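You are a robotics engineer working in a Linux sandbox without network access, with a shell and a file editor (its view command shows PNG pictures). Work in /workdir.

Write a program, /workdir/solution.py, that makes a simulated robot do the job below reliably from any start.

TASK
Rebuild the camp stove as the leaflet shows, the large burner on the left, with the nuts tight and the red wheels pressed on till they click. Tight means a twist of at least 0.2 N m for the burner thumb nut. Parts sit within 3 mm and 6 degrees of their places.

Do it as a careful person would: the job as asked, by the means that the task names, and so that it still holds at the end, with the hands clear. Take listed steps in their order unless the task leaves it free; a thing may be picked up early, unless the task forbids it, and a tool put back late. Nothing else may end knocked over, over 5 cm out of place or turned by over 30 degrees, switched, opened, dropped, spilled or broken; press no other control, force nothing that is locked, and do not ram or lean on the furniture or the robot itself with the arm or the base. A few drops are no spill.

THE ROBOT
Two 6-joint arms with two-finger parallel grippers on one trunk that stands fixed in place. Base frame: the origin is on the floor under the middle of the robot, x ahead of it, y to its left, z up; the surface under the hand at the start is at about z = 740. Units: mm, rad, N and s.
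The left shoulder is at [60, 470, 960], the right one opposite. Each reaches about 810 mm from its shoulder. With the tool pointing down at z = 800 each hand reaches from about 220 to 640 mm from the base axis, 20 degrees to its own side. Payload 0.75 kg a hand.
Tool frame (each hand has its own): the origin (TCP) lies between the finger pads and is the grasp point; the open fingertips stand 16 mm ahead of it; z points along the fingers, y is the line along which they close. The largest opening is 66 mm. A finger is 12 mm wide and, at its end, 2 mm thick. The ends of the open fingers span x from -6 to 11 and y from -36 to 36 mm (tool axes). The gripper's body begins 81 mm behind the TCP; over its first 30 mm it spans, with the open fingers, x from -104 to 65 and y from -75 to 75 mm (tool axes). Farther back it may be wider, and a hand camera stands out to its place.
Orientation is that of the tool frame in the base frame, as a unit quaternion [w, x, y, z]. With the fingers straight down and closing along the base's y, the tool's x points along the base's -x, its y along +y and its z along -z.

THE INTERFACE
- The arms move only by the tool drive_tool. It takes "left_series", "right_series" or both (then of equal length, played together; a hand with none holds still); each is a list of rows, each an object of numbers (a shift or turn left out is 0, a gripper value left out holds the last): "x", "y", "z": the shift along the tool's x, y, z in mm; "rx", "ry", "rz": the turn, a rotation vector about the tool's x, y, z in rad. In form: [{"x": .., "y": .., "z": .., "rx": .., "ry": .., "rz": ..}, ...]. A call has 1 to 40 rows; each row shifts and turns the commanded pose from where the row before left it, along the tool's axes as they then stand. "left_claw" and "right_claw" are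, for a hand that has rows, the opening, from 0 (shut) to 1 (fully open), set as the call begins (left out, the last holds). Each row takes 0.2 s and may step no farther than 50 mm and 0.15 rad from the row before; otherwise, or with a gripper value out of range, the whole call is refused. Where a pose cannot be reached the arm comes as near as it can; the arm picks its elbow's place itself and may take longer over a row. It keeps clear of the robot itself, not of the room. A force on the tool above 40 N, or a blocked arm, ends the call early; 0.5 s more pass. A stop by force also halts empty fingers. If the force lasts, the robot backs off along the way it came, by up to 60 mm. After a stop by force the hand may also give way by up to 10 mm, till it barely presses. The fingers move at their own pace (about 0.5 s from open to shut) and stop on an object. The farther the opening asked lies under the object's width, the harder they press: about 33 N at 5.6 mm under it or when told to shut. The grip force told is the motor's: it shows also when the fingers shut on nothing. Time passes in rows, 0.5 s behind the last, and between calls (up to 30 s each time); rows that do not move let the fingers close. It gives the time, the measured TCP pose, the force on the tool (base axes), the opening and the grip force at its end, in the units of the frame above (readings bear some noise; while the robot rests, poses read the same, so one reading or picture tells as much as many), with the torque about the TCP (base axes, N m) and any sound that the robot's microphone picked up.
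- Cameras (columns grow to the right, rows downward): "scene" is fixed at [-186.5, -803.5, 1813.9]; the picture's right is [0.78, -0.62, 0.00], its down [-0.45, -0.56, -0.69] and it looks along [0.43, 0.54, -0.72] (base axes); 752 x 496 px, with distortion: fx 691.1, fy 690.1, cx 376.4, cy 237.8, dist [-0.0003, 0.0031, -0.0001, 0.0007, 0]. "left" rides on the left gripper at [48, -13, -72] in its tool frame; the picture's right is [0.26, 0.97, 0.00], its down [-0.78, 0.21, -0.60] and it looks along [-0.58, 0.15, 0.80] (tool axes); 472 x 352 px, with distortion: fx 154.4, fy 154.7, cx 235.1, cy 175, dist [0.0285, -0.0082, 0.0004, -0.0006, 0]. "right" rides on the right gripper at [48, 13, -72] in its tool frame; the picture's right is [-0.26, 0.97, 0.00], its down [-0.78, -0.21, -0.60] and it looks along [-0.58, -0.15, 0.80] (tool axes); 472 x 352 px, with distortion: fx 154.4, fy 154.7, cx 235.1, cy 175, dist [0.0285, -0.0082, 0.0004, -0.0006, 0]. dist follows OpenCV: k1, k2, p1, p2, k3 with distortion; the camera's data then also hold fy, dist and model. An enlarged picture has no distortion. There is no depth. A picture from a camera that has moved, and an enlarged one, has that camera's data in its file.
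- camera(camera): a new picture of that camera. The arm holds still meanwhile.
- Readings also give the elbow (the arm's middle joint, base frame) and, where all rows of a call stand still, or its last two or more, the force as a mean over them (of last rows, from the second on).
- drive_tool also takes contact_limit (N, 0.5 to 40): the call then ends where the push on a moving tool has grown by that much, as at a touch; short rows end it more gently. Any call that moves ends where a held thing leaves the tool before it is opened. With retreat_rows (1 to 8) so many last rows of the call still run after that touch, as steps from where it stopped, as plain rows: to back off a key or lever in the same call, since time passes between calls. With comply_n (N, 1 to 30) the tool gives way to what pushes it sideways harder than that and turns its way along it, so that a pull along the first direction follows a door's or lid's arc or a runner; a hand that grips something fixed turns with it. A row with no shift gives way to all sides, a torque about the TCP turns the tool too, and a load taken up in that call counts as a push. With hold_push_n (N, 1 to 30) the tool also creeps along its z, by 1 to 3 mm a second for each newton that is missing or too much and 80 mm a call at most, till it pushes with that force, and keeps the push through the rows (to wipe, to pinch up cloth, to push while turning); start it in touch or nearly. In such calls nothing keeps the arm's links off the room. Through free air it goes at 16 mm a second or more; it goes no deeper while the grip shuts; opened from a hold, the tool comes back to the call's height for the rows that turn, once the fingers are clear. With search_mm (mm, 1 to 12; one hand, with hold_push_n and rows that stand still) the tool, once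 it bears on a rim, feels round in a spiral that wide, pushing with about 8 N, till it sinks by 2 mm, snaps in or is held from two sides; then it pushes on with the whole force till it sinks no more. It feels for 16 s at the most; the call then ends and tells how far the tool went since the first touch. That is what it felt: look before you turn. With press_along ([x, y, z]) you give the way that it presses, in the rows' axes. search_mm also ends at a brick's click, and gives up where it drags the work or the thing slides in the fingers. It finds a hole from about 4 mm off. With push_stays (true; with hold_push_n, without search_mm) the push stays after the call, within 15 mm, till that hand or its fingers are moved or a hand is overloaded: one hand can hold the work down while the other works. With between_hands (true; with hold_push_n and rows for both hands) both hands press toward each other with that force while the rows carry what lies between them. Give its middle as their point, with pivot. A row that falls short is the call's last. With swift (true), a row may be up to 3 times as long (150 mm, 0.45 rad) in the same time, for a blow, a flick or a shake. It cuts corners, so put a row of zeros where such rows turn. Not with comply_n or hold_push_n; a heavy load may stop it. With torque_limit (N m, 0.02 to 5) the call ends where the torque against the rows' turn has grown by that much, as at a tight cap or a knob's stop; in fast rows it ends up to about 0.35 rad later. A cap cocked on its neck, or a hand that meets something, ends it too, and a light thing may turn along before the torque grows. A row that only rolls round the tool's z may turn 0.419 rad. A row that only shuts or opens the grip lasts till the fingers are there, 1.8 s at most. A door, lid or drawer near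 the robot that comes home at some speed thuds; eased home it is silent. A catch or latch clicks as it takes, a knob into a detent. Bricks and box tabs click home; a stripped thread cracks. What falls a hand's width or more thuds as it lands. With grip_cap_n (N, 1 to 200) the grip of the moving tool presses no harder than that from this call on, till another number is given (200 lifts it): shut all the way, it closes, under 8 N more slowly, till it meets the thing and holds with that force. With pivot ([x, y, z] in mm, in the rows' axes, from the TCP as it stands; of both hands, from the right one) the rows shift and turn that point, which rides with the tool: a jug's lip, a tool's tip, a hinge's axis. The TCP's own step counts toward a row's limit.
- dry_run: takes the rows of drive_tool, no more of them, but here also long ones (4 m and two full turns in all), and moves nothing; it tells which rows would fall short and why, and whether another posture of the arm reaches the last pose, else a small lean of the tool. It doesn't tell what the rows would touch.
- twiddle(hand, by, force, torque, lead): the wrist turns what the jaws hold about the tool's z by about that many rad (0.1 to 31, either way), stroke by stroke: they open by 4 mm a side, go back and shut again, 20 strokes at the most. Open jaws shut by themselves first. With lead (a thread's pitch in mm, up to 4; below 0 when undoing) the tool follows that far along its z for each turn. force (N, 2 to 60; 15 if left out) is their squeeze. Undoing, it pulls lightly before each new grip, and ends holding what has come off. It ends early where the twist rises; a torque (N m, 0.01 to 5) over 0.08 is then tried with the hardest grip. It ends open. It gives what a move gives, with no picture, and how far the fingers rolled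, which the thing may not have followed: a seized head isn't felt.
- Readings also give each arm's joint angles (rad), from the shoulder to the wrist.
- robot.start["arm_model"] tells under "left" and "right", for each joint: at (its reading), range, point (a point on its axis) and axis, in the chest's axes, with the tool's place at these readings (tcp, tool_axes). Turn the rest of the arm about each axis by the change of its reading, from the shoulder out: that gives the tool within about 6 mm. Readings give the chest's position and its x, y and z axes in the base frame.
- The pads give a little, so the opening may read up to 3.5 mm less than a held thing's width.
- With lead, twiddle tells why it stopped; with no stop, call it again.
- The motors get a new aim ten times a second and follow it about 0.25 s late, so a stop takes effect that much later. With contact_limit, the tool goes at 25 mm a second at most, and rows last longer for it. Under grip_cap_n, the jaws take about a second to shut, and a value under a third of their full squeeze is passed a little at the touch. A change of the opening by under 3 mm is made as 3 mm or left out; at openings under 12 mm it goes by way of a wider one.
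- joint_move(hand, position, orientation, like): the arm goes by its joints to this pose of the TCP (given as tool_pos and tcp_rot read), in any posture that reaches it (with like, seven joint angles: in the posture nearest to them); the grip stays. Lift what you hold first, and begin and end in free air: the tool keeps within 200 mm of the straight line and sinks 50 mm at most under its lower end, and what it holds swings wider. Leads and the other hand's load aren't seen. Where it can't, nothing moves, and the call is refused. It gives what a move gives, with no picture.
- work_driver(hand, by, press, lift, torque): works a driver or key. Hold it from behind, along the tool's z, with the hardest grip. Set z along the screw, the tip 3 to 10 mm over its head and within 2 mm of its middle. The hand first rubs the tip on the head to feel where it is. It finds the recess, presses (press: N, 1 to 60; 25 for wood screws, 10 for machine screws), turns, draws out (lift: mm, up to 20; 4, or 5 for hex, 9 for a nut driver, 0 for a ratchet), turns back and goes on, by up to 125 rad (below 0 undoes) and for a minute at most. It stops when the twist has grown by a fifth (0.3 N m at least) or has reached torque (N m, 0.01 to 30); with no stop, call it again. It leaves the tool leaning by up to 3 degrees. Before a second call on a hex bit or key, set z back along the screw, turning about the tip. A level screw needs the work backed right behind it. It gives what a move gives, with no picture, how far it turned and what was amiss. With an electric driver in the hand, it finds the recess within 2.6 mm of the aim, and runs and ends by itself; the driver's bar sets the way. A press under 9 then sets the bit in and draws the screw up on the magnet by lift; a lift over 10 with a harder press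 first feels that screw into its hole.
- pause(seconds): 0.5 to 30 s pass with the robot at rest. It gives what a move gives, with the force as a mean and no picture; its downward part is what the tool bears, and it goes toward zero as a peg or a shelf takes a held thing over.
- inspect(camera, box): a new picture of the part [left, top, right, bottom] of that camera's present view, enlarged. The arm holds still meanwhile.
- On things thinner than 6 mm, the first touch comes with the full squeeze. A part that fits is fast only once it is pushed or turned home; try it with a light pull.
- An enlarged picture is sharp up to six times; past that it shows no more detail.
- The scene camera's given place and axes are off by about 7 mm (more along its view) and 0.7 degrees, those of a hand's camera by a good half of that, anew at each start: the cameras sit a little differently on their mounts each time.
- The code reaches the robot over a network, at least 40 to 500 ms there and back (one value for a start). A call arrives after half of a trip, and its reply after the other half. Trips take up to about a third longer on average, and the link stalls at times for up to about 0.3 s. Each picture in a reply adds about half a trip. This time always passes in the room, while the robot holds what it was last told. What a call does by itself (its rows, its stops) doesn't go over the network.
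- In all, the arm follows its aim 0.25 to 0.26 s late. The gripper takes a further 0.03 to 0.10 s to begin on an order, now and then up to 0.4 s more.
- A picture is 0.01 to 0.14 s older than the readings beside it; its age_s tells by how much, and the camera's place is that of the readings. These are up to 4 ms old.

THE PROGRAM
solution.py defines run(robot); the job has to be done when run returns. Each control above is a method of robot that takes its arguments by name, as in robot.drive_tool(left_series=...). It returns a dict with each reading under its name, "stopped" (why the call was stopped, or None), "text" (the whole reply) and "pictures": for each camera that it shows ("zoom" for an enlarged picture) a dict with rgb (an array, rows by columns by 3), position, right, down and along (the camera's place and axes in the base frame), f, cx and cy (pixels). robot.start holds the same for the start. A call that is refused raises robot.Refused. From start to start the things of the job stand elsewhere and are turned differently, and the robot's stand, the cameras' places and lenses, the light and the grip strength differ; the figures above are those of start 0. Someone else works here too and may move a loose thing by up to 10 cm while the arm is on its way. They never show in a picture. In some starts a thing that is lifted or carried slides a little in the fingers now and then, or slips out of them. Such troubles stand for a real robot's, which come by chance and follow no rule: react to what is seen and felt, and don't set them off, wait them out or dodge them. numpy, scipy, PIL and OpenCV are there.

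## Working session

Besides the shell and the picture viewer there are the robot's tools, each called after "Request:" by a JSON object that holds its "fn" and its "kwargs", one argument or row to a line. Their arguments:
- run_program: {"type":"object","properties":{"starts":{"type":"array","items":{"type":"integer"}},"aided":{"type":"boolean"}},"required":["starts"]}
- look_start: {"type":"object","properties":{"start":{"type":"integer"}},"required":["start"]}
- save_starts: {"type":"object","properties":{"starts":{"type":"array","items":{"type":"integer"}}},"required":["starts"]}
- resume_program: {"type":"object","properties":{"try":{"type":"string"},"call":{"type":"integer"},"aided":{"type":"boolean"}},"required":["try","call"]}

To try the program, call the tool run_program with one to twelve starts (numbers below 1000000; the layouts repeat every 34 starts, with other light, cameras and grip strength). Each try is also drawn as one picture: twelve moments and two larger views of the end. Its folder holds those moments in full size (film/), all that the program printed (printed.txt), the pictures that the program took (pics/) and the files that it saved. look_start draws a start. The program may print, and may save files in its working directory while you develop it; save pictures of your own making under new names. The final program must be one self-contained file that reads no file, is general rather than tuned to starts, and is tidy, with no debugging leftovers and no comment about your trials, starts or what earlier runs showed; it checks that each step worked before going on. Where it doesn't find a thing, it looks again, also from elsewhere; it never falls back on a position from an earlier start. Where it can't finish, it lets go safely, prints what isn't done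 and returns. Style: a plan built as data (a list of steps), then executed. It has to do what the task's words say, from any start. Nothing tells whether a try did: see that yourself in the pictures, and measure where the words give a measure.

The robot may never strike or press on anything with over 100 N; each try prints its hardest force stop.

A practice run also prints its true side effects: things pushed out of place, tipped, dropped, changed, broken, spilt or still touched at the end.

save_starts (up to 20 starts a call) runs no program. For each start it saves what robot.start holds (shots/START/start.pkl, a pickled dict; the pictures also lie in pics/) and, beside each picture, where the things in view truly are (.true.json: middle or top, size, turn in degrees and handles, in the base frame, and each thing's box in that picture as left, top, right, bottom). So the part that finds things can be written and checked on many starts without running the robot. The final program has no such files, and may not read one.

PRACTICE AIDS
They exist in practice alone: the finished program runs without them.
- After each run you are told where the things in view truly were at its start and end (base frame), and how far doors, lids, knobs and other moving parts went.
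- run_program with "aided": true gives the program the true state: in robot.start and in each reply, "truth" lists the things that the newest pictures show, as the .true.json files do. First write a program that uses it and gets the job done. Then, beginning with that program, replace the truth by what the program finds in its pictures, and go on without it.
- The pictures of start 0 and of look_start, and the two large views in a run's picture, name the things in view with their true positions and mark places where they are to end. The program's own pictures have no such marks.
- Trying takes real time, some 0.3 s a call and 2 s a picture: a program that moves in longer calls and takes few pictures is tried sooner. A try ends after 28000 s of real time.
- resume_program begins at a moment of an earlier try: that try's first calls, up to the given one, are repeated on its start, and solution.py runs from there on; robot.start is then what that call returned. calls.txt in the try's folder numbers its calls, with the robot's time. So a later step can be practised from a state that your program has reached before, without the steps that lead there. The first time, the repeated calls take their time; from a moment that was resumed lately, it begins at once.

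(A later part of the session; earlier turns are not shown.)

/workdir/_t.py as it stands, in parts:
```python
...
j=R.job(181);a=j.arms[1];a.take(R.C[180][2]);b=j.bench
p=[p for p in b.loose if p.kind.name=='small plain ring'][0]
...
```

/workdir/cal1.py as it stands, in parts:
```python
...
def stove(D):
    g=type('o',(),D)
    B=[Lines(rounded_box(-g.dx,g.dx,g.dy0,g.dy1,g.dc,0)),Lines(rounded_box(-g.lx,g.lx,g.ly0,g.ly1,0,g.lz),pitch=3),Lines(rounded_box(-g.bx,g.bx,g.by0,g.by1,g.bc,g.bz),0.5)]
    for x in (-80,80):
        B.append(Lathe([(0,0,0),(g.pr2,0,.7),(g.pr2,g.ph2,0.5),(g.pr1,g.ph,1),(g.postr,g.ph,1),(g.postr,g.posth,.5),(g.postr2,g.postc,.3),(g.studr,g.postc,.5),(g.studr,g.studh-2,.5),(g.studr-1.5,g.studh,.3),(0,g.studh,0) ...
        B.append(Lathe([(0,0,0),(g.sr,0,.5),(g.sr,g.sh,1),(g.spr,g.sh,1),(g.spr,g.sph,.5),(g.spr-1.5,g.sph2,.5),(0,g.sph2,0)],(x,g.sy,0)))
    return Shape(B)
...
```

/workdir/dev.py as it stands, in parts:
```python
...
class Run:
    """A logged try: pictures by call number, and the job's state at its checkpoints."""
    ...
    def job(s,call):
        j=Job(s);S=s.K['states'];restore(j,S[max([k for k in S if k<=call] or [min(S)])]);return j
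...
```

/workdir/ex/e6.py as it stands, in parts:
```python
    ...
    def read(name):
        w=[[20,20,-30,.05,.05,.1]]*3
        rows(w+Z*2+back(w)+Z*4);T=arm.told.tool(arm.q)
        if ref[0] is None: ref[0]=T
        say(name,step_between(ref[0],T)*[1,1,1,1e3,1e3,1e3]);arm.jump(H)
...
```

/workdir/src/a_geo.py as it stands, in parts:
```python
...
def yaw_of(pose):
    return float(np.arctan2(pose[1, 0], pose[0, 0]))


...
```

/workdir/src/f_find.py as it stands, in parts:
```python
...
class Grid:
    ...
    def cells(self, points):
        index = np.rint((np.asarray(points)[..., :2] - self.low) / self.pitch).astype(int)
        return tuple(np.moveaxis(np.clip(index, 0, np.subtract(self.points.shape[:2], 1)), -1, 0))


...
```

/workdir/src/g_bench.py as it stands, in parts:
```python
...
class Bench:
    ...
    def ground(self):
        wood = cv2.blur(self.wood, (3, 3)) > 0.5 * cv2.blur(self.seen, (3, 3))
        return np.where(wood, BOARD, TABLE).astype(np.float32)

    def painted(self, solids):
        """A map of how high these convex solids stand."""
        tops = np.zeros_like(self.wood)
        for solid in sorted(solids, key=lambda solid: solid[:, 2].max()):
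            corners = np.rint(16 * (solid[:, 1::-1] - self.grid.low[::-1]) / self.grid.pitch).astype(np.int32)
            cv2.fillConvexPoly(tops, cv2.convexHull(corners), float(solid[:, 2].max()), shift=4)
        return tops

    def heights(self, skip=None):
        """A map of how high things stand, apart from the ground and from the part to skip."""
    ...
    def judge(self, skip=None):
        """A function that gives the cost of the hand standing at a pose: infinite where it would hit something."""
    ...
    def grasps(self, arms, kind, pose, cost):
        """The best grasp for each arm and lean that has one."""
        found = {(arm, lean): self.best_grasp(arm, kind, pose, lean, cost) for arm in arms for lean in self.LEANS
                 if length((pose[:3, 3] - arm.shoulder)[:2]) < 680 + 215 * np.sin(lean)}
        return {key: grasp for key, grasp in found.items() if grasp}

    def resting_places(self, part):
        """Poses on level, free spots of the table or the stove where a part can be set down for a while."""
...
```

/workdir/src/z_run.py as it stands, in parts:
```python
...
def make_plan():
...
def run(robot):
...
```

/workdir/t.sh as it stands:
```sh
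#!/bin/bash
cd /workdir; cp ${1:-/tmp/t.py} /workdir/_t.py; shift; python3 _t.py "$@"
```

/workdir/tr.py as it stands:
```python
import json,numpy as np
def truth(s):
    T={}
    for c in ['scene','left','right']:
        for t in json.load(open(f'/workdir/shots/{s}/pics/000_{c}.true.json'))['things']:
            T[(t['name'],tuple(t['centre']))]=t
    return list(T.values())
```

View /workdir/pics/a.png

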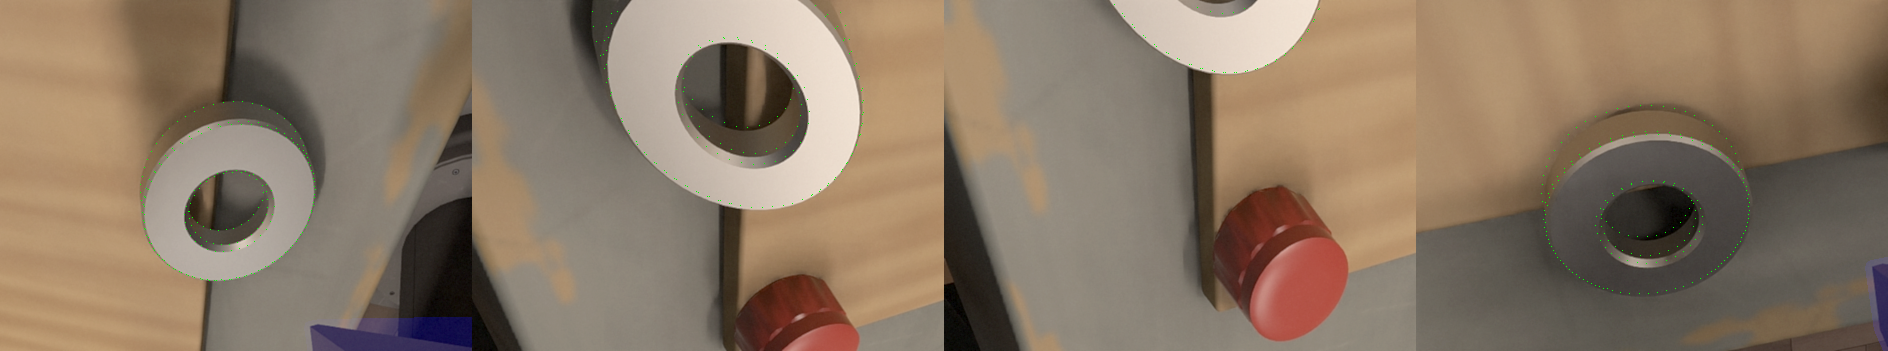

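```bash
cd /workdir; cat tplan.py; cat > /tmp/t.py <<'E'
from dev import *
exec(open('src/z_run.py').read().split('def run(')[0])
plan=make_plan()
R=Run('024_start4');j=R.job(764);b=j.bench
print(b.stove[:3,3],yaw_of(b.stove),[(p.kind.name,p.middle) for p in b.loose])
k,seat=plan[14].arguments[:2]
part=[p for p in b.loose if p.kind is k][0];cost=b.judge(part)
picks,puts=(b.grasps(j.arms,k,pose,cost) for pose in (part.pose,b.stove@seat))
for d in (picks,puts): print({(a.side,l):round(g.cost,1) for (a,l),g in d.items()})
rp=b.resting_places(part);print(len(rp))
top=np.maximum(b.heights(),b.ground())
im=cv2.applyColorMap(np.clip((top-735)*3,0,255).astype(np.uint8),cv2.COLORMAP_JET)
im[b.seen==0]//=3
for r in rp: im[b.grid.cells(r[:3,3])]=255
known=b.painted([np.array(b.table_points)])>0
im[known&~cv2.erode(known.astype(np.uint8),np.ones((3,3))).astype(bool)]=(0,255,255)
cv2.imwrite('pics/b.png',cv2.resize(im[::-1,::-1],None,fx=1.5,fy=1.5,interpolation=cv2.INTER_NEAREST))
E
./t.sh
```

```text
from dev import *
import sys
NM={'large burner dish':'large dish','small burner dish':'small dish','large burner plate':'large plate','small burner plate':'small plate','burner thumb nut':'thumb nut','gas control wheel':'red wheel'}
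LF=[(713,76),(682,-106),(702,78),(675,-34),(703,-158),(720,56),(760,-33),(734,-62),(740,16),(713,-105),(765,-20),(761,11),(723,-178),(693,-85),(831,-35),(688,-82),(741,-78),(713,-22),(681,77),(758,-91),(780,60),(765,-22),(781,-30),(719,55),(783,-15),(803,93),(732,-159),(770,-116),(718,-81),(734,35),(761,-184),(772,-55),(735,-75),(699,-20)]
class R: pass
def setup(n):
    r=R();r.start=pickle.load(open(f'shots/{n}/start.pkl','rb'));A=[Arm(r,s,r.start) for s in('left','right')];b=Bench();b.stove=stove_truth(n);b.leaflet=upright([LF[n][0]-10,LF[n][1],740]);b.stove[2,3]=787.5;b.seen[:]=1
    for t in truth(n):
        k=KINDS.get(NM.get(t['name'],t['name']))
        if k: b.loose.append(Part(k,upright(np.array(t['centre'])-[0,0,k.height/2],np.radians(t['yaw']) if k.extras else 0)))
    b.table_points=[p.middle for p in b.loose]+list(place(b.stove,STOVE_RIM))+list(place(b.leaflet,LEAFLET_CORNERS[:2]))
    return r,A,b
if __name__=='__main__':
  for n in map(int,sys.argv[1:]) if sys.argv[1:] else range(34):
    r,A,b=setup(n)
    out=[];t0=time.time();C=[0]
    import dev;dev.say=lambda *a:C.__setitem__(0,a[-1])
    for nm,z in [('dish',5.4),('ribbed ring',17.4),('plain ring',25.4),('ribbed ring',33.4),('plate',41.4),('thumb nut',49.4),('pan support',0),('red wheel',4)]:
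        for size,x in BURNER_X.items():
            k=KINDS.get(nm) or KINDS[size+' '+nm];loc=upright([x,-90 if 'wheel' in nm else 0,z],np.pi/4 if k.extras else 0);T=b.stove@loc
            P=[p for p in b.loose if p.kind is k]
            if not P: out.append('-')
            else:
              s=''
              try:
                for _ in range(3):
                    p,a,g,goal=b.transfer(A,P,T);s+=f'{a.side[0]}{g.lean*100:.0f}'+(f'({size[0]} {nm} {C[0]:.0f})' if C[0]>8 else '')
                    if goal is T: break
                    p.pose=goal;s+=f'>{goal[:3,3].round()}>'
                b.loose.remove(p)
              except Trouble:
                c=b.judge(P[0]);s+=f'[{size[0]} {nm} NONE picks {len(b.grasps(A,k,P[0].pose,c))} puts {len(b.grasps(A,k,T,c))}]';b.loose.remove(P[0])
              out.append(s)
            b.fitted.append(Part(k,loc))
    print(n,round(time.time()-t0),' '.join(out))
[ 485.42 -139.45  787.5 ] -1.573916078022054 [('pan support', array([533.71, 254.42, 781.82])), ('red wheel', array([364.03,  91.62, 757.92])), ('red wheel', array([ 311.26, -554.91,  753.69]))]
{('left', 0.0): np.float64(0.0), ('left', 0.15): np.float64(0.1), ('left', 0.3): np.float64(0.1), ('left', 0.42): np.float64(0.6), ('left', 0.5): np.float64(0.7), ('left', 0.56): np.float64(0.8), ('left', 0.62): np.float64(1.0), ('left', 0.7): np.float64(1.1), ('left', 0.8): np.float64(1.3), ('left', 0.9): np.float64(1.5)}
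{('right', 0.0): np.float64(0.4), ('right', 0.15): np.float64(0.4), ('right', 0.3): np.float64(0.5), ('right', 0.42): np.float64(1.0), ('right', 0.5): np.float64(1.1), ('right', 0.56): np.float64(1.2), ('right', 0.62): np.float64(1.3), ('right', 0.7): np.float64(1.5), ('right', 0.8): np.float64(1.7), ('right', 0.9): np.float64(1.9)}
31
```

View /workdir/pics/b.png

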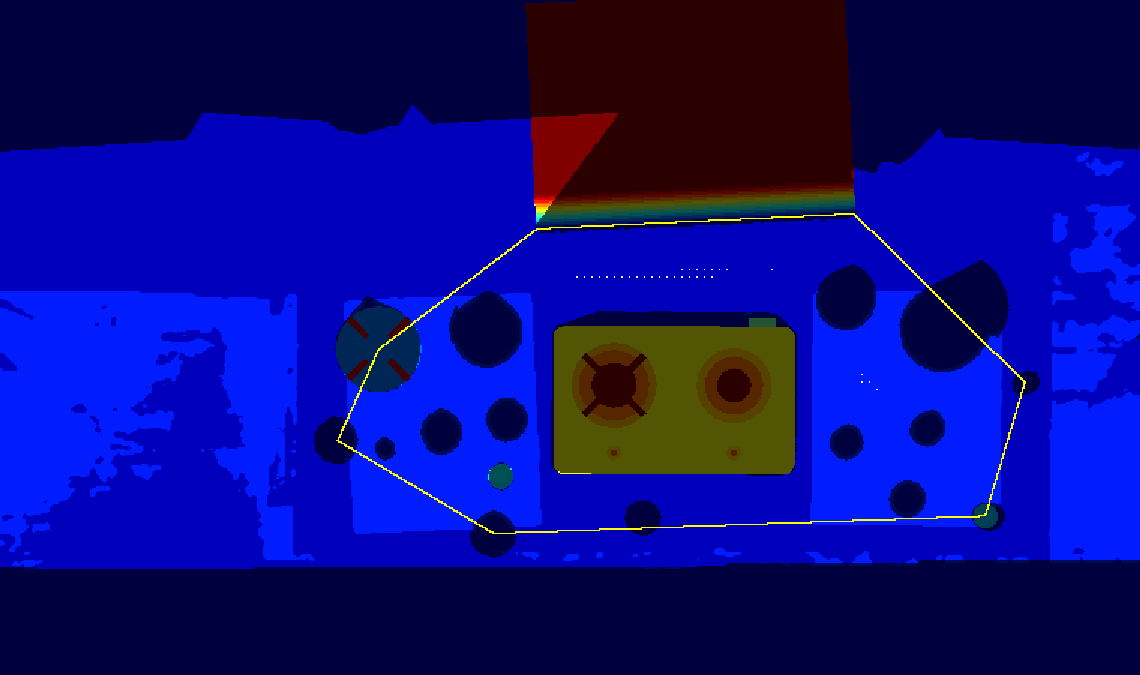

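```bash
cd /workdir; ls runs/024_start4 runs/024_start4/film; grep "part \|leaflet" runs/024_start4/say.txt | head -20; grep "fetch" runs/024_start4/say.txt
```

```text
runs/024_start4:
calls.txt
film
film.png
log.pkl
pics
printed.txt
say.txt
solution.py

runs/024_start4/film:
00_0s.png
01_48s.png
02_95s.png
03_166s.png
04_263s.png
05_365s.png
06_572s.png
07_743s.png
08_923s.png
09_1138s.png
10_1329s.png
11_1556s.png
[5 7s] leaflet 0.95 180 [ 704.23 -168.33  743.64] 0.05
[69 143s]   part large dish [556.2  110.05 754.02] 0.86 0.79
[69 143s]   part small dish [ 598.65 -367.69  753.41] 0.49 0.77
[69 143s]   part pan support [533.71 254.42 781.82] 0.14 0.72
[69 143s]   part pan support [ 560.38 -497.5   780.13] 0.46 0.71
[69 143s]   part large plate [287.93 102.09 751.48] 13.41 0.76
[69 143s]   part small plate [ 333.8  -448.77  752.17] 0.78 0.77
[69 143s]   part red wheel [364.03  91.62 757.92] 0.37 0.81
[69 143s]   part small plain ring [308.74 -98.1  744.09] 1.22 0.76
[69 143s]   part large ribbed ring [422.55 170.25 753.22] 0.55 0.72
[69 143s]   part large plain ring [411.33 309.37 749.57] 8.92 0.70
[69 143s]   part small ribbed ring [ 408.77 -368.83  751.54] 3.18 0.73
[69 143s]   part large ribbed ring [439.22  84.25 753.39] 1.05 0.68
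[69 143s]   part small ribbed ring [ 426.56 -476.19  751.51] 5.38 0.68
[69 143s]   part red wheel [ 311.26 -554.91  753.69] 2.40 0.70
[69 143s]   part thumb nut [ 489.24 -607.57  745.99] 3.06 0.70
[69 143s]   part thumb nut [400.47 245.16 754.27] 3.72 0.68
[255 519s]   part small ribbed ring [ 422.48 -474.83  752.6 ] 0.79 0.69
[69 143s] fetch large dish left Grasp 0.42 [556.2  110.05 754.02] direct
[92 191s] fetch small dish right Grasp 0.00 [ 598.65 -367.69  753.41] direct
[123 249s] fetch large ribbed ring left Grasp 0.42 [439.22  84.25 753.39] direct
[146 294s] fetch small ribbed ring right Grasp 0.00 [ 408.77 -368.83  751.54] direct
[166 335s] fetch large plain ring left Grasp 0.50 [411.33 309.37 749.57] direct
[190 382s] fetch small plain ring right Grasp 0.42 [308.74 -98.1  744.09] direct
[210 428s] fetch large ribbed ring left Grasp 0.50 [422.55 170.25 753.22] direct
[233 473s] fetch small ribbed ring right Grasp 0.00 [ 426.56 -476.19  751.51] direct
[255 519s] fetch small ribbed ring right Grasp 0.00 [ 422.48 -474.83  752.6 ] direct
[276 554s] fetch large plate right Grasp 0.30 [287.93 102.09 751.48] direct
[300 595s] fetch small plate right Grasp 0.30 [ 333.8  -448.77  752.17] direct
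[322 634s] fetch thumb nut right Grasp 0.15 [ 489.24 -607.57  745.99] direct
[528 1037s] fetch thumb nut left Grasp 0.00 [400.47 245.16 754.27] [300. -30. 740.]
[547 1082s] fetch thumb nut right Grasp 0.00 [300. -30. 746.] direct
[742 1464s] fetch pan support right Grasp 0.15 [ 560.38 -497.5   780.13] direct
```

```bash
cd /workdir; f() { echo "=== $1 $2"; grep -B$3 -A$4 "TROUBLE $2" runs/024_start$1/say.txt | cut -c1-190; }; f 5 "the fingers did" 5 10; f 5 "the fingers missed" 7 8; f 6 "no way" 5 6; f 11 "the left" 7 6;  f 11 "the fingers" 6 6; f 13 "the fingers" 5 14
```

```text
=== 5 the fingers did
[230 522s] STEP fit the large ribbed ring as layer 4
[230 522s]    transfer cost 3.03
[230 522s] fetch large ribbed ring left Grasp 0.42 [380.  70. 744.] direct
[233 536s]   close look large ribbed ring 0.72 [377.66  64.17 745.58] [-2.34 -5.83  1.58] 0.29
[238 545s]   down [ 1.9  -1.48  6.44] [-7.7 10.2 11.6]
[238 545s] TROUBLE the fingers did not get down to the large ribbed ring
[246 566s]   refound stove 0.77 1285 [-0.06 -0.15  0.26 -0.05 -0.02  0.02]
[246 566s]    transfer cost 3.06
[246 566s] fetch large ribbed ring left Grasp 0.42 [377.66  64.17 745.58] direct
[249 580s]   close look large ribbed ring 0.02 [381.67  62.62 746.41] [ 4.01 -1.56  0.83] 9.26
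[249 580s] TROUBLE the large ribbed ring is not where it was
[257 600s]   refound stove 0.77 1281 [-0.25  0.35  0.2  -0.05 -0.04 -0.01]
[260 614s]   local stove 0.78 451 [-0.07  0.56  0.43  0.12 -0.07  0.06]
[260 614s]   on seat large ribbed ring 0.11 [-2.19 -3.24  0.55  2.45 -2.33  0.  ]
[262 618s]   part large ribbed ring [353.17 106.25 747.66] 1.30 0.79
[262 618s]    transfer cost 2.50
=== 5 the fingers missed
[666 1488s]    stroke 46 [-0.09  0.48  0.77] [-1.3 -0.7  4.7] [-9, -8, -13, 7]
[670 1499s]    grip 23.80 [ 0.24 -0.54  4.81] -0.11
[674 1509s]    stroke 46 [0.44 0.09 4.14] [-11.8 -13.3   2.1] [-14, -6, -5, -5]
[677 1516s]   local stove 0.70 578 [ 1.21 -0.23  0.68  0.07  0.23 -0.22]
[677 1516s]   on seat thumb nut 0.61 [0.05 0.29 1.96 0.44 0.41 0.01]
[677 1516s]   local stove 0.70 578 [ 1.21 -0.23  0.68  0.07  0.23 -0.22]
[679 1526s]    grip 30.80 [-2.21 -1.11 -2.84] -0.08
[679 1526s] TROUBLE the fingers missed the thumb nut
[686 1539s]   refound stove 0.82 1131 [ 1.11 -0.59  0.37 -0.   -0.04 -0.12]
[686 1539s] tighten right 0.56 49
[688 1545s]   local stove 0.84 237 [-0.37  0.86  0.78  0.05  0.09 -0.03]
[688 1545s]   on seat thumb nut 0.70 [ 0.85  0.42  2.44  0.2  -0.65  0.  ]
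[688 1545s]   local stove 0.84 237 [-0.37  0.86  0.78  0.05  0.09 -0.03]
[691 1552s]   down [-0.81 -1.42 -1.32] [2.9 1.5 3.9]
[692 1554s]    grip 24.00 [-0.13 -1.27 -1.73] -0.02
[696 1563s]    stroke 48 [-1.38  1.3  -2.24] [ -9.9 -13.7  -1.5] [-3, -17, -3, -1]
=== 6 no way
[144 281s]   in hand 0.84 0.85 144 [ 2.98  0.27 -0.64 -0.09 -0.83  0.  ] 39.50
[145 281s]   local stove 0.77 314 [-0.02 -0.11 -0.3  -0.02 -0.17  0.16]
[150 290s]   down [ 3.01  2.63 16.24] [-11.6 -12.2  11. ]
[151 290s]   in hand 0.29 0.50 140 [ 2.34  0.05  2.23 -0.25  9.25 -0.  ] 39.70
[151 290s]   arrived [ 4.82  4.03 18.03]
[152 292s] TROUBLE no way for the right arm
[160 308s]   down [ 4.85  1.57 11.82] [-14.8  -5.7  13.7]
[166 325s]   refound stove 0.74 908 [-0.16 -0.15 -0.17  0.22  0.17  0.07]
[166 325s]    transfer cost 6.46
[166 325s] fetch small ribbed ring right Grasp 0.90 [ 620. -110.  744.] direct
[169 338s]   close look small ribbed ring 0.73 [ 623.36 -113.63  744.8 ] [ 3.36 -3.63  0.8 ] 0.06
[172 343s]   down [ 1.29 -0.19 -0.03] [-9.3 -4.4  4.5]
=== 11 the left
[159 287s] STEP fit the large plain ring as layer 3
[159 287s]    transfer cost 2.11
[159 287s] fetch large plain ring left Grasp 0.15 [383.83 255.5  752.13] direct
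[162 298s]   close look large plain ring 0.72 [384.5  255.01 750.9 ] [ 0.67 -0.5  -1.23] 0.07
[165 303s]   down [ 0.29 -0.2   1.46] [-0.5  1.5  8.5]
[166 305s]   down [ 0.65 -0.31  1.39] [-1.5  1.1  9.4]
[167 306s]   down [ 0.75 -0.31  1.29] [-1.1  3.3 16.2]
[168 307s] TROUBLE the left arm stopped: stopped in row 1 (left hand): the force on the tool passed its limit at 40 N (the readings are from after the stop); the commanded pose is now the me
[175 318s]   refound stove 0.71 1285 [-0.02 -0.12  0.27 -0.23  0.31 -0.07]
[175 318s]    transfer cost 2.14
[175 318s] fetch large plain ring left Grasp 0.15 [384.5  255.01 750.9 ] direct
[177 324s]   close look large plain ring 0.70 [385.24 254.4  750.69] [ 0.75 -0.61 -0.22] 0.24
[180 330s]   down [ 0.11 -0.85  1.64] [-1.2  1.7  9.1]
[181 331s]   down [ 0.21 -0.85  1.54] [-1.2  1.5 13.1]
=== 11 the fingers
[642 1182s]    grip 23.50 [-0.51 -1.06  2.75] 0.05
[645 1188s]    stroke 36 [ 0.05 -0.06  2.56] [-13.6 -15.4   0.5] [-11, -12, -4]
[648 1193s]   local stove 0.78 492 [-0.21  1.3   0.56  0.07  0.19  0.76]
[648 1193s]   on seat thumb nut 0.57 [ 0.37  0.28  1.13  0.39 -0.17 -0.  ]
[648 1193s]   local stove 0.78 492 [-0.21  1.3   0.56  0.07  0.19  0.76]
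[650 1197s]    grip 0.00 [ 2.    2.12 11.36] -0.00
[650 1197s] TROUBLE the fingers missed the thumb nut
[658 1215s]   refound stove 0.75 1081 [-0.02  0.91  0.58 -0.11  0.12  0.72]
[658 1215s] tighten right 0.62 39
[661 1228s]   local stove 0.85 282 [-0.18  0.38  0.59  0.11  0.12  0.11]
[661 1228s]   on seat thumb nut 0.72 [ 0.38  0.25  1.09 -0.16 -0.36 -0.  ]
[661 1228s]   local stove 0.85 282 [-0.18  0.38  0.59  0.11  0.12  0.11]
[664 1233s]   down [0.56 0.83 2.71] [4.8 4.2 3.2]
=== 13 the fingers
[159 308s]   close look large plain ring 0.74 [312.39 183.13 750.47] [ 0.35 -1.35 -1.59] 0.31
[163 315s]   down [ 2.38 -0.76  1.53] [-6.5  4.3  6.3]
[164 316s]   down [ 2.67 -0.9   1.53] [ 3.6 -0.3  8.1]
[165 318s]   down [ 1.86 -0.55  1.42] [-0.6  1.6  8.1]
[166 320s]   gripped 0.00 56 [ 0.02 -0.8   1.62]
[166 320s] TROUBLE the fingers missed the large plain ring
[174 336s]   refound stove 0.84 1333 [ 0.16 -0.09  0.12 -0.03 -0.01 -0.  ]
[174 336s]    transfer cost 3.00
[174 336s] fetch large plain ring left Grasp 0.50 [312.39 183.13 750.47] direct
[177 348s]   close look large plain ring 0.02 [312.21 184.03 750.62] [-0.18  0.9   0.15] 22.40
[177 348s] TROUBLE the large plain ring is not where it was
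[185 364s]   refound stove 0.84 1333 [ 0.11  0.34  0.25 -0.05 -0.02 -0.03]
[187 368s]   local stove 0.79 387 [-0.27 -0.25  0.2   0.04  0.07  0.05]
[187 368s]   on seat large plain ring 0.12 [-1.03  0.94  4.71  2.    3.7  -0.01]
[190 379s]   part large plain ring [319.06 131.18 748.54] 0.86 0.80
[190 379s]    transfer cost 3.08
[190 379s] fetch large plain ring left Grasp 0.50 [319.06 131.18 748.54] direct
[192 385s]   close look large plain ring 0.57 [318.12 132.61 751.2 ] [-0.93  1.43  2.66] 1.42
[194 393s]   close look large plain ring 0.72 [318.15 131.66 750.85] [ 0.03 -0.95 -0.35] 0.45
[197 398s]   down [ 2.18 -0.88  1.51] [-4.2  4.7  6. ]
```

```bash
cd /workdir; awk '/STEP screw/{p=1} /STEP set a pan/{p=0} p' runs/024_start10/say.txt | cut -c1-170 | head -150
```

```text
[296 627s] STEP screw the thumb nut tight on the large burner
[296 627s]    transfer cost 4.21
[296 627s] fetch thumb nut right Grasp 0.80 [ 504.93 -483.57  747.27] direct
[298 634s]   close look thumb nut 0.78 [ 505.32 -484.21  746.94] [ 0.39 -0.64 -0.34] 0.42
[302 642s]   down [ 1.51 -0.15  0.17] [-7.2  1.7  3.9]
[303 644s]   gripped 23.40 25 [ 2.15  0.25 -0.35]
[307 654s]   in hand 0.70 0.70 120 [ 1.    0.05 -2.29 -0.11  2.59 -0.  ] 23.40
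[308 654s]   local stove 0.65 202 [ 0.02 -0.29 -0.04 -0.09  0.11  0.15]
[310 658s]   down [-0.52 -1.18  0.15] [-1.1 -2.3  4.5]
[311 658s]   in hand 0.72 0.71 121 [ 0.65  0.05 -0.03 -0.11  0.15  0.  ] 23.30
[311 658s]   arrived [-0.08 -0.7   5.62]
[315 664s]   local stove 0.71 173 [-0.23 -0.52 -0.4  -0.03  0.19  0.1 ]
[315 664s]   on seat thumb nut 0.62 [ 0.11  0.32  6.28  0.35 -0.53 -0.  ]
[315 664s] tighten right 0.90 20
[317 668s]   local stove 0.64 186 [-0.35 -0.88 -0.22 -0.38 -0.07  0.3 ]
[317 668s]   on seat thumb nut 0.58 [ 0.42 -0.01  6.25  1.07 -0.44  0.  ]
[317 668s]   local stove 0.64 186 [-0.35 -0.88 -0.22 -0.38 -0.07  0.3 ]
[321 676s]   down [-1.   -1.27 -4.27] [-13.3  -7.3   2.5]
[322 677s]    grip 23.40 [-0.49 -1.68 -4.46] -0.02
[324 682s]    stroke 19 [-1.23 -0.46 -4.19] [-16.  -17.9   1.8] [-22, -24]
[328 690s]    grip 23.50 [-0.7  -1.1  -4.43] 0.03
[330 694s]    stroke 19 [-0.63 -0.54 -4.18] [-15.3 -16.5   2.3] [-28, -18]
[334 703s]    grip 23.70 [0.22 0.5  2.52] -0.02
[336 707s]    stroke 19 [ 1.67 -0.51  2.72] [-10.7 -13.5   3.5] [-24, -16]
[340 715s]    grip 23.80 [ 0.07 -0.1  -0.84] 0.01
[342 719s]    stroke 19 [-0.19 -0.64 -0.52] [-13.8 -15.5   3.1] [-24, -9]
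[346 727s]    grip 23.80 [-0.24 -0.59 -0.14] -0.15
[348 731s]    stroke 19 [ 1.13 -0.53 -0.32] [-14.4 -15.2   3.3] [-16, -17]
[351 736s]   local stove 0.70 127 [-0.03 -0.19  0.4   0.19  0.04 -0.11]
[351 736s]   on seat thumb nut 0.51 [-0.39 -0.41  4.66 -0.14 -0.17  0.  ]
[351 736s]   local stove 0.70 127 [-0.03 -0.19  0.4   0.19  0.04 -0.11]
[353 740s]    grip 23.80 [0.99 2.   2.28] -0.14
[355 744s]    stroke 19 [ 1.49 -0.13  2.64] [-6.  -9.6  2. ] [-32, -20]
[359 752s]    grip 23.70 [ 0.08 -0.66  1.33] -0.10
[361 757s]    stroke 19 [-0.45  0.02  1.27] [-12.8 -15.4   3.3] [-29, -16]
[365 765s]    grip 23.80 [0.84 0.77 0.57] -0.09
[367 769s]    stroke 19 [ 0.26 -0.38  0.6 ] [ -8.8 -12.9   2.8] [-32, -23]
[371 777s]    grip 23.90 [ 0.4 -0.6  0.7] 0.01
[373 781s]    stroke 19 [ 0.77 -0.19  1.2 ] [ -9.4 -13.7   2.2] [-14, -15]
[377 790s]    grip 23.90 [-0.5  -2.76 -4.16] 0.04
[379 794s]    stroke 19 [-1.98 -0.49 -3.81] [-10.3 -13.    0.4] [-17, -4]
[382 798s]   local stove 0.68 121 [-0.09  0.01  0.33  0.14  0.06 -0.08]
[382 798s]   on seat thumb nut 0.46 [-0.26 -0.31  3.85 -0.18 -0.39  0.  ]
[382 798s]   local stove 0.68 121 [-0.09  0.01  0.33  0.14  0.06 -0.08]
[384 802s]    grip 23.40 [0.78 1.28 2.37] 0.05
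[386 806s]    stroke 19 [ 1.15 -0.96  2.73] [ -8.7 -12.8   1.2] [-33, -28]
[390 815s]    grip 23.50 [ 0.61  0.55 -0.24] -0.08
[392 819s]    stroke 19 [ 1.19 -1.56 -0.3 ] [-10.7 -14.3   2.6] [-24, -19]
[396 827s]    grip 23.70 [0.28 0.03 0.25] -0.03
[398 831s]    stroke 19 [ 2.   -1.51  0.5 ] [-12.3 -15.6   4.7] [-20, -14]
[402 839s]    grip 23.90 [0.36 0.3  3.88] -0.01
[404 843s]    stroke 19 [ 2.77 -1.43  3.77] [-11.4 -14.9   3.1] [-17, -12]
[408 852s]    grip 23.80 [0.48 0.54 2.79] -0.00
[410 856s]    stroke 19 [ 1.84 -1.68  2.44] [-10.8 -14.2   2.5] [-23, -11]
[413 861s]   local stove 0.67 120 [ 0.6   0.8   0.37  0.18  0.01 -0.46]
[413 861s]   on seat thumb nut 0.49 [-0.1  -0.07  2.96 -0.51 -0.3   0.  ]
[413 861s]   local stove 0.67 120 [ 0.6   0.8   0.37  0.18  0.01 -0.46]
[415 865s]    grip 23.80 [0.69 0.4  0.53] 0.03
[417 869s]    stroke 19 [ 1.51 -0.53  0.14] [-14.4 -16.7   2.7] [-21, -5]
[421 878s]    grip 23.80 [0.55 0.24 2.84] -0.00
[423 882s]    stroke 19 [ 0.42 -0.68  2.65] [-10.9 -12.8   3.3] [-29, -5]
[427 890s]    grip 23.70 [0.73 0.69 1.74] 0.02
[429 894s]    stroke 19 [ 0.48 -0.93  1.58] [ -9.2 -12.1   2.5] [-33, -24]
[433 902s]    grip 23.80 [ 0.16 -0.45  1.39] -0.03
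[435 906s]    stroke 19 [ 0.95 -0.91  0.94] [-13.6 -15.9   4.6] [-19, -11]
[439 915s]    grip 23.80 [-0.13 -0.56 -2.85] -0.01
[441 919s]    stroke 19 [-0.65 -1.02 -2.51] [ -8.2 -13.1   0.8] [-24, -15]
[444 924s]   local stove 0.69 122 [ 0.9   1.31  0.47  0.15  0.04 -0.61]
[444 924s]   on seat thumb nut 0.50 [-0.09  0.06  2.18 -0.28 -0.31  0.  ]
[444 924s]   local stove 0.69 122 [ 0.9   1.31  0.47  0.15  0.04 -0.61]
[446 928s]    grip 23.70 [0.61 0.29 1.84] -0.03
[448 932s]    stroke 19 [ 0.28 -0.39  2.15] [-11.2 -14.2   2.5] [-25, -6]
[452 940s]    grip 23.80 [0.4  0.27 0.91] 0.05
[454 944s]    stroke 19 [0.81 0.02 0.45] [-12.4 -16.    2.5] [-20, -18]
[458 952s]    grip 23.70 [0.62 0.28 4.14] 0.01
[460 956s]    stroke 19 [ 1.86 -0.06  4.  ] [-12.  -14.9   3.9] [-21, -15]
[464 965s]    grip 23.70 [0.53 0.59 2.13] 0.01
[466 969s]    stroke 19 [ 1.44 -0.59  2.5 ] [ -9.4 -12.1   2.9] [-22, -8]
[470 977s]    grip 23.70 [0.39 0.33 1.6 ] -0.03
[472 981s]    stroke 19 [ 1.   -1.24  1.67] [-12.1 -14.8   3.9] [-27, -15]
[475 987s]   local stove 0.62 126 [ 0.4   0.08 -0.9  -0.06  0.27 -0.27]
[475 987s]   on seat thumb nut 0.48 [ 0.39  2.08  2.23 -0.33 -0.52 -0.  ]
[475 987s]   local stove 0.62 126 [ 0.4   0.08 -0.9  -0.06  0.27 -0.27]
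[477 990s]    grip 23.70 [ 0.45  0.36 -0.14] -0.08
[479 995s]    stroke 19 [ 1.46 -2.73  0.1 ] [-12.5 -15.9   2.5] [-33, -6]
[483 1003s]    grip 23.70 [0.86 1.61 3.13] -0.01
[484 1006s]    stroke 14 [ 2.45 -2.04  3.3 ] [ -6.3 -10.1   1.9] [-31]
[488 1014s]    grip 23.80 [ 0.18  0.81 -2.21] -0.06
[489 1016s]    stroke 14 [ 1.44 -3.66 -1.41] [-10.5 -14.1   2.9] [-30]
[493 1025s]    grip 23.90 [-0.33  0.31 -0.52] -0.07
[494 1027s]    stroke 14 [ 2.99 -3.16 -0.56] [-10.3 -12.9   3.2] [-26]
[498 1035s]    grip 23.70 [-0.23 -0.44 -2.03] -0.03
[499 1038s]    stroke 14 [ 3.01 -3.38 -1.79] [-11.5 -14.1   3.9] [-29]
[503 1046s]    grip 23.90 [-0.32  0.19  0.67] -0.11
[504 1048s]    stroke 14 [ 2.64 -3.73  1.04] [-6.5 -8.9  1.3] [-19]
[507 1054s]   local stove 0.64 113 [ 1.29  3.   -0.78 -0.1   0.08 -0.88]
[507 1054s]   on seat thumb nut 0.48 [ 0.79  1.26  1.27 -0.63 -0.28 -0.  ]
[507 1054s]   local stove 0.69 106 [ 0.97  1.04  0.25  0.2  -0.01 -0.66]
[509 1058s]    grip 23.40 [ 0.2  -0.21  0.73] -0.04
[511 1062s]    stroke 19 [ 0.99 -0.8   1.21] [-10.1 -13.3   3.3] [-24, -16]
[515 1070s]    grip 23.70 [0.34 0.5  3.02] -0.03
[517 1074s]    stroke 19 [ 1.13 -0.8   3.  ] [ -9.4 -12.1   2.2] [-15, -9]
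[521 1082s]    grip 23.70 [ 0.43  0.64 -2.39] -0.03
[523 1086s]    stroke 19 [ 0.96 -1.32 -1.6 ] [ -7.6 -12.    0.7] [-39, -28]
[527 1095s]    grip 23.80 [ 0.49  0.   -1.81] -0.01
[529 1099s]    stroke 19 [ 0.01 -1.55 -1.27] [ -7.1 -11.5  -0.4] [-39, -11]
[533 1107s]    grip 23.70 [0.73 0.77 0.34] -0.04
[535 1111s]    stroke 19 [ 1.51 -1.29  0.34] [-11.5 -14.3   2.7] [-9, 8]
[538 1117s]   local stove 0.62 122 [ 0.44  0.29 -0.83 -0.    0.22 -0.46]
[538 1117s]   on seat thumb nut 0.47 [ 0.4   1.79  0.46 -0.74 -0.23 -0.02]
[538 1117s]   local stove 0.62 122 [ 0.44  0.29 -0.83 -0.    0.22 -0.46]
[540 1121s]    grip 23.50 [ 0.53  0.79 -1.08] -0.05
[542 1124s]    stroke 19 [ 2.3  -2.7  -0.58] [ -8.  -12.9   1. ] [4, 3]
[546 1132s]    grip 23.70 [-0.03 -0.    0.16] 0.01
[547 1135s]    stroke 14 [ 2.95 -1.83  0.93] [ -9.7 -12.    3.2] [-12]
[551 1143s]    grip 23.70 [-0.07 -0.48  1.03] -0.08
[552 1146s]    stroke 14 [ 2.57 -1.83  1.43] [ -9.6 -11.1   3.5] [-10]
[556 1154s]    grip 23.70 [0.17 0.8  1.79] -0.03
[558 1158s]    stroke 19 [ 4.01 -3.17  1.94] [-10.3 -13.3   2.5] [-2, 19]
[562 1166s]    grip 23.70 [0.21 0.14 0.39] -0.01
[574 1182s]    stroke 19 [ 2.99 -3.19  0.92] [-10.4 -15.4   1.9] [-2, 13, 5, -5, -3, -9, 4, 7, 7, -4, -12, 11]
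[577 1187s]   local stove 0.61 127 [ 1.14  0.72 -0.78  0.02  0.28 -0.76]
[577 1187s]   on seat thumb nut 0.49 [-0.    1.36  0.13 -0.34 -0.56 -0.  ]
[577 1187s]   local stove 0.61 127 [ 1.14  0.72 -0.78  0.02  0.28 -0.76]
[579 1191s]    grip 23.50 [-0.33 -1.83 -0.63] 0.06
[581 1195s]    stroke 19 [ 3.35 -2.57  0.29] [ -8.2 -12.9   1.7] [-6, 18]
[585 1203s]    grip 23.50 [ 0.46 -0.07  0.82] 0.07
[596 1217s]    stroke 19 [ 2.45 -2.54  0.9 ] [ -8.4 -14.3   1.8] [14, -1, 3, 8, -4, -11, -15, -10, -7, 10, 24]
[600 1225s]    grip 23.40 [ 0.39 -0.71 -1.17] 0.02
[618 1247s]    stroke 18 [ 1.55 -2.69 -0.74] [-11.  -14.4   2.9] [3, 2, 2, 17, 19, -4, -3, 7, 0, -14, -10, -5, 4, 14, 14, 2, 9, 0]
[622 1255s]    grip 23.90 [-0.21 -1.33 -0.92] -0.03
[638 1274s]    stroke 16 [ 2.53 -2.25 -0.73] [-11.  -14.    3.6] [-16, 2, -10, -14, 6, 17, 16, 9, 0, -2, -9, -4, 1, 8, 19, 18]
[642 1282s]    grip 23.90 [1.12 1.63 2.18] -0.05
[656 1299s]    stroke 14 [ 2.33 -1.98  1.99] [-10.  -11.9   4.7] [5, 6, 2, -16, -20, -6, 15, 4, 2, 2, -13, -7, -11, -6]
[659 1304s]   local stove 0.60 126 [ 1.01  0.91 -0.82 -0.07  0.24 -0.66]
[659 1304s]   on seat thumb nut 0.49 [ 0.48  1.61  0.33 -0.4  -0.35  0.  ]
[659 1304s]   local stove 0.60 126 [ 1.01  0.91 -0.82 -0.07  0.24 -0.66]
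[661 1308s]    grip 23.70 [0.55 0.97 0.7 ] 0.07
[673 1323s]    stroke 19 [ 1.53 -2.58  0.93] [ -9.  -12.8   1.6] [2, 18, 4, -2, -19, -6, 7, 10, 1, -1, -3, 3]
[677 1331s]    grip 23.70 [0.68 0.83 1.85] 0.01
[679 1335s]    stroke 19 [ 3.56 -2.78  2.07] [ -9.  -14.3   2.3] [-14, 20]
[683 1343s]    grip 23.70 [0.14 0.21 1.82] -0.01
[696 1360s]    stroke 19 [ 3.49 -2.66  1.69] [-10.1 -14.3   2. ] [24, 15, 14, -3, -8, -23, -7, 5, 1, -7, 1, -1, 15]
[700 1368s]    grip 23.40 [0.36 1.18 2.41] 0.04
[710 1381s]    stroke 19 [ 1.79 -2.63  2.77] [-10.1 -13.5   3.5] [12, -5, 9, 2, 5, -5, -10, 0, -8, 13]
[714 1389s]    grip 23.40 [ 0.11 -0.25 -1.32] -0.01
[726 1404s]    stroke 19 [ 2.33 -2.74 -0.16] [-10.4 -14.2   2.7] [5, 16, 3, 4, 2, -3, -5, -6, -5, 6, 8, 16]
[729 1409s]   local stove 0.59 127 [ 0.98  0.5  -1.36 -0.03  0.4  -0.73]
[729 1409s]   on seat thumb nut 0.45 [ 0.17  2.22  0.39 -0.73 -0.7  -0.01]
[729 1409s]   local stove 0.59 127 [ 0.98  0.5  -1.36 -0.03  0.4  -0.73]
```

```bash
cd /workdir; for s in 4 5 6 7 8 11 13; do echo "== $s"; grep -E "tighten|tight after|stroke|on seat thumb" runs/024_start$s/say.txt | sed -E 's/^\[[0-9]+ [0-9]+s\] +//' | awk '/tighten/{print; next} /tight after/{print; next} /on seat/{printf "(h %s) ", $(NF-3); next} {n=split($0,a,"["); printf "%s[%s ", $2, a[n]}' | sed 's/, /,/g' | fold -w 220; done
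```

```text
== 4
(h 0.81) tighten right 0.62 48
(h 5.93) 47[-17,-16,1,-2] 47[-16,-10,12,-1,0,5,-2,9] (h -0.33) 47[3,4,13,4,-4,3,-6,6,0,7,-5,1,-14,9,-1] 47[-13,-13,7,5] (h -0.28) 47[-5,-4,-4,-2] 47[-14,-14,0,0] (h 3.24) 47[-14,-20,2,11] 47[0,-16,6,0] (h -0.29) 47[-20,-
9,8,8] 47[-18,-5,3,6] (h -0.04) 47[-12,-15,7,21] 47[-7,1,7,-14,0,-9,-5,9,6,-13,-16,9] (h -0.12) 47[-16,-14,-1,15] 41[2,13,8,14,7,11,16,14,30,25,23,4,20,10,19,19,26,20,24,2,12,10,0,-9,-3,9,18,24,21,34,28,27,22,14,21,10,7,
7,8,27,35] tight after 39.12
(h 0.22) (h 5.55) tighten right 0.00 51
(h 6.21) 50[-2,1,4,6] 50[-2,6,3,4] (h 4.86) 50[3,0,-6,6] 50[6,2,1,2] (h 3.25) 50[-3,0,0,3] 50[-1,4,2,3] (h 2.77) 50[-2,5,1,3] 50[1,-2,0,-1] (h 1.64) 50[-1,1,2,2] 50[-4,1,-2,4] (h 0.52) 50[-2,1,3,1] 50[4,3,6,13] (h -0.04)
 50[13,12,9,13,12,16,18,17,11,8,7,9,14,16,20,20,21,22,18,21,18,20,19,18,18,21,27,28,18,30,23,28,27,27,28,33,28,25,19,8,6,3,2,10,26,31,26,26,24,23] 6[5,12,12,23,25,13] tight after 39.36
(h -0.4) == 5
(h 6.12) tighten left 0.70 37
(h 6.29) 36[2,-10,1] 36[-3,-13,8] 36[-12,-10,0] (h -0.21) 36[4,-10,-1] 36[-2,-12,5] 36[-11,-3,4] (h -0.25) 28[-7,-7] 28[-11,-14] 28[-10,-16] (h -0.3) 36[-8,-18,-1] 28[-13,-9] 28[-7,-5] (h -0.17) 28[-6,-18] 36[-14,-15,2] 
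28[-7,-14] (h -0.24) 36[-11,-5,-3] 36[-6,-13,-8] 36[-15,-22,0] (h -0.15) 36[-11,-7,15] 36[19,16,21,18,14,30,22,9,17,35,19,28,35,20,19,7,10,-2,-7,3,21,33,25,24,21,17,12,9,18,0,10,18,30,33,39,36] tight after 39.84
(h 0.64) (h 5.43) tighten right 0.56 47
(h 5.8) 46[-2,-11,-6,-3] 46[-8,-11,-6,-7] (h -0.02) 46[-10,-14,6,9] 46[-7,-12,13,14,1,8,-2] (h 0.22) 46[5,3,-5,-4,-7,-9,-8,-16,10] 46[-7,-4,11,12] (h 0.53) 37[-5,-1,8,5,1,4,5,-7,4,-1,-19] 46[-9,-8,-13,7] 46[-14,-6,-5,-5]
 (h 1.96) tighten right 0.56 49
(h 0.2) 48[-3,-17,-3,-1] 48[-17,-16,-2,10] (h 0.97) 48[-8,-18,-1,-2] 48[-12,-5,1,12] (h 0.27) 48[2,2,37,30,28,24,30,19,11] 6[21,19,20,39,37,43] tight after 14.76
(h -0.14) == 6
(h 7.12) tighten left 0.30 51
(h 6.85) 42[1,-4,-5] 50[-3,-2,0,5] (h -0.53) 42[-2,-5,-4] 50[1,0,-6,-2] (h 4.57) 28[-10,-9] 42[-3,-1,-8] 42[3,-2,-5] (h -0.35) 50[0,7,4,3] 42[0,0,-6] (h -0.51) 50[-2,-6,-4,-7] 50[-6,-11,-5,7] (h 1.81) 50[2,6,0,-5] 50[6,-
4,-7,4] (h -0.42) 50[-7,12,23,26,24,30,29,30,35,35,35] 7[26,19,14,7,16,31,35] tight after 38.70
(h 0.92) (h 5.8) tighten left 0.80 23
(h 5.8) 22[-20,-6] 22[-18,-21] 22[2,-3] 22[-21,-4] (h -0.19) 22[3,11] 22[-15,-10] 22[-18,-7] 22[-16,-10] (h -0.19) 22[-15,-12] 22[-15,-9] 22[-12,-7] 22[-22,-10] (h -0.19) 22[-10,-2] 22[-18,-25] 22[-25,-19] 22[-18,6] (h -
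0.27) 22[-22,-2] 22[-15,-2] 22[-19,-12] 22[-17,-15] (h -0.12) 22[-20,-23] 22[-12,-6] 22[-24,-1] 22[-13,3] (h -0.38) 22[-21,-22] 22[-1,-4] 22[-19,-21] 22[-4,5] (h -0.3) 22[5,27] 22[6,-2,-3,6,18,14,26,31,31,31,35,38,28,24,
36,9,11,9,5,5,14,28] 7[4,0,-4,4,18,18,35] tight after 40.02
(h -0.1) == 7
(h 5.91) tighten left 0.30 51
(h 6.88) 28[-8,-7] 28[-3,-11] 14[-8] 28[-7,-5] (h -0.33) 50[-8,2,-7,-1] 28[-6,-7] 28[1,-8] (h -0.75) 28[-9,-10] 28[-8,-5] 28[-4,-11] (h -0.54) 28[-5,-12] 42[-9,-8,-3] 42[-9,-8,-2] (h 0.06) 42[-5,-7,-5] 50[-3,-10,-5,1] (h
 1.6) 28[-3,-12] 28[-7,-9] 28[-7,-12] (h 0.85) 28[-11,-5] 14[9] 36[17,25,28,26,32,31,32,35,33,34,31,33,20,18,24,13,9,4,9,16,37,36,35] tight after 39.24
(h -0.46) (h 1.06) tighten right 0.00 51
(h 5.43) 50[0,4,1,-2] 50[4,-4,2,-2] (h 4.73) 50[-2,-1,-4,0] 50[-3,-1,5,-2] (h 3.71) 50[2,1,2,-3] 50[3,-2,3,-2] (h 2.95) 50[1,-1,2,-4] 50[0,0,2,-2] (h 2.02) 50[0,2,-1,3] 50[-1,2,4,2] (h 1.27) 50[-3,1,3,2] 50[8,2,8,8] (h 0
.22) 46[11,23,27,29,25,24,27,28,28,28,32,33,33,29,34,32,36,37,38,38] tight after 38.76
(h 0.15) == 8
(h -0.23) tighten left 0.42 49
(h 5.27) 48[-7,7,-9,-1] 48[-9,-13,-5,0] (h 0.57) 48[-9,0,-8,10] 48[-3,-8,-2,0] (h -0.33) 48[-3,-3,-5,11] 48[-4,-9,-4,-5] (h -0.38) 48[-2,-7,0,1] 48[-4,-13,-5,-9] (h 2.) 48[0,-9,-4,7] 48[-12,-10,1,2] (h -0.57) 48[-9,2,-5,
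-4] 48[-16,-9,-10,-7] (h -0.22) 48[-3,-10,4,11] 46[18,14,17,15,6,9,1,-5,7,20,15,11,7,7,13,6,-2,-7,4,15,27,16,18,10,7,6,1,-2,6,16,23,29,22] (h -0.36) 21[18,16,22,18,10,13,6,-2,13,20,29,15,25,9,4,2,-9,7,14,14,16] tight aft
er 41.46
(h 0.53) (h 5.56) tighten right 0.62 40
(h 5.79) 39[-6,-8,-3] 39[-18,-13,-3] 39[-15,-13,-7] (h 0.09) 39[-4,-16,1] 39[-7,-4,-5] 39[-10,-14,-2] (h 0.39) 39[-8,-14,-7] 39[-10,-15,-6] 39[-14,-10,4] (h 0.36) 39[3,-12,0] 39[-11,-14,0] 39[-7,-13,9] (h 0.48) 39[-15,-1
4,9] 39[-15,-8,-3] 39[-6,-10,12] (h 0.2) 39[-3,10,25] 39[10,-2,8,22,30,15,8,4,6,2,-10,-4,15,23,15,8,5,1,2,-5,-1,12,26,18,8,-1,4,-3,-9,10,13,16,19,9,5,11,1,-7,21] 9[13,12,7,11,28,21,20,17,6] tight after 40.32
(h 0.29) == 11
(h 6.45) tighten left 0.42 47
(h 6.94) 46[-6,-3,-4,-5] 46[-9,-10,-12,-1] (h -0.16) 46[1,-7,-6,3] 46[-11,-9,1,-2] (h 4.09) 46[-14,-10,-8,0] 46[-14,-13,-7,2] (h 3.29) 46[-9,0,-4,2] 46[-8,-12,-3,-6] (h -0.36) 46[-13,-11,-6,7] 46[-6,-2,0,4] (h -0.7) 46[-
15,-12,-1,-6] 46[-10,-10,-5,-4] (h -0.62) 46[-11,-4,-2,13] 46[7,7,6,2,-6,0,-3,-8,-8,5,18,15,7,11,6,8,21,30,37,37] (h -0.65) 38[9,24,30,31,32,31,21,16,11,8,-5,9,19,28,27,25,21,9,14,2,-6,3,16,29,19,20,19,11,7,0,2,14,34,32,
25,23,13,6] tight after 40.92
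(h 0.56) (h 5.64) tighten right 0.50 37
(h 5.91) 36[-11,-4,-7] 14[-5] 36[-9,-5,-5] (h 4.8) 36[0,-7,0] 36[-5,-7,-2] 36[-11,-5,-5] (h 3.94) 36[-11,-3,4] 36[-11,-8,0] 36[-13,-1,-4] (h 3.06) 36[-11,-3,-9] 36[-8,-12,-4] 36[-15,-5,-5] (h 0.05) 36[-10,-12,-11] 36[-9,
-6,-10] 36[-11,-12,-4] (h 0.39) tighten right 0.62 39
(h -0.16) 38[-15,-13,4] 38[-13,-20,-7] 38[9,15,14,20,21,25,23,32,24,28,29,31] (h 0.15) 33[3,17,28,25,37,28,20,39,17,19,29,32,30,28,21,10,4,7,3,-12,-7,6,24,27,31,24,20,14,8,-2,2,2,15] tight after 8.82
(h -0.14) == 13
(h 0.02) tighten right 0.50 46
(h 5.95) 45[-7,-10,-9,-4] 45[-7,-10,-6,-6] (h -0.41) 45[-5,-10,-6,2] 45[-13,-8,-12,-5] (h -0.17) 45[-5,-15,-2,-1] 45[-11,-9,-11,10] (h -0.11) 45[-1,-15,-7,-11] 45[0,-12,-5,9] (h 2.55) 45[-2,0,7,15] 45[-7,-7,-2,-1,-6,9,3,
3,4,-19,-14,4] (h -0.18) 45[-4,-10,-14,4] 45[-13,-10,-5,-2] (h 0.76) 45[-5,-10,-4,-6] 45[-14,-9,16,19,20,21] (h -0.16) 39[11,13,26,27,24,29,34,29,25,25,25,27,27,24,24,29,27,24,13,17,3,4,2,-6,11,8,22,20,10,11,3,1,1,-2,16,
21,29,29,14] 1[29] tight after 40.20
(h -0.08) (h 5.81) tighten right 0.00 51
(h -0.37) 50[-4,0,-1,0] 50[4,3,1,2] (h 4.73) 50[5,3,3,1] 50[6,-2,2,1] (h 3.47) 50[-5,5,5,-3] 50[-4,-1,3,2] (h 2.74) 50[-1,-4,1,4] 50[0,4,2,0] (h 1.94) 50[-1,1,1,-2] 50[-1,-4,0,0] (h 1.02) 50[-6,1,4,0] 50[3,-4,5,11] (h 0.
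29) 50[22,18,18,16,20,23,18,18,22,24,23,19,18,28,20,15,11,14,10,7,11,19,20,19,25,31,24,29,26,32,23,21,17,16,12,8,8] 5[26,22,19,16,2] tight after 39.30
(h 0.23) 
```

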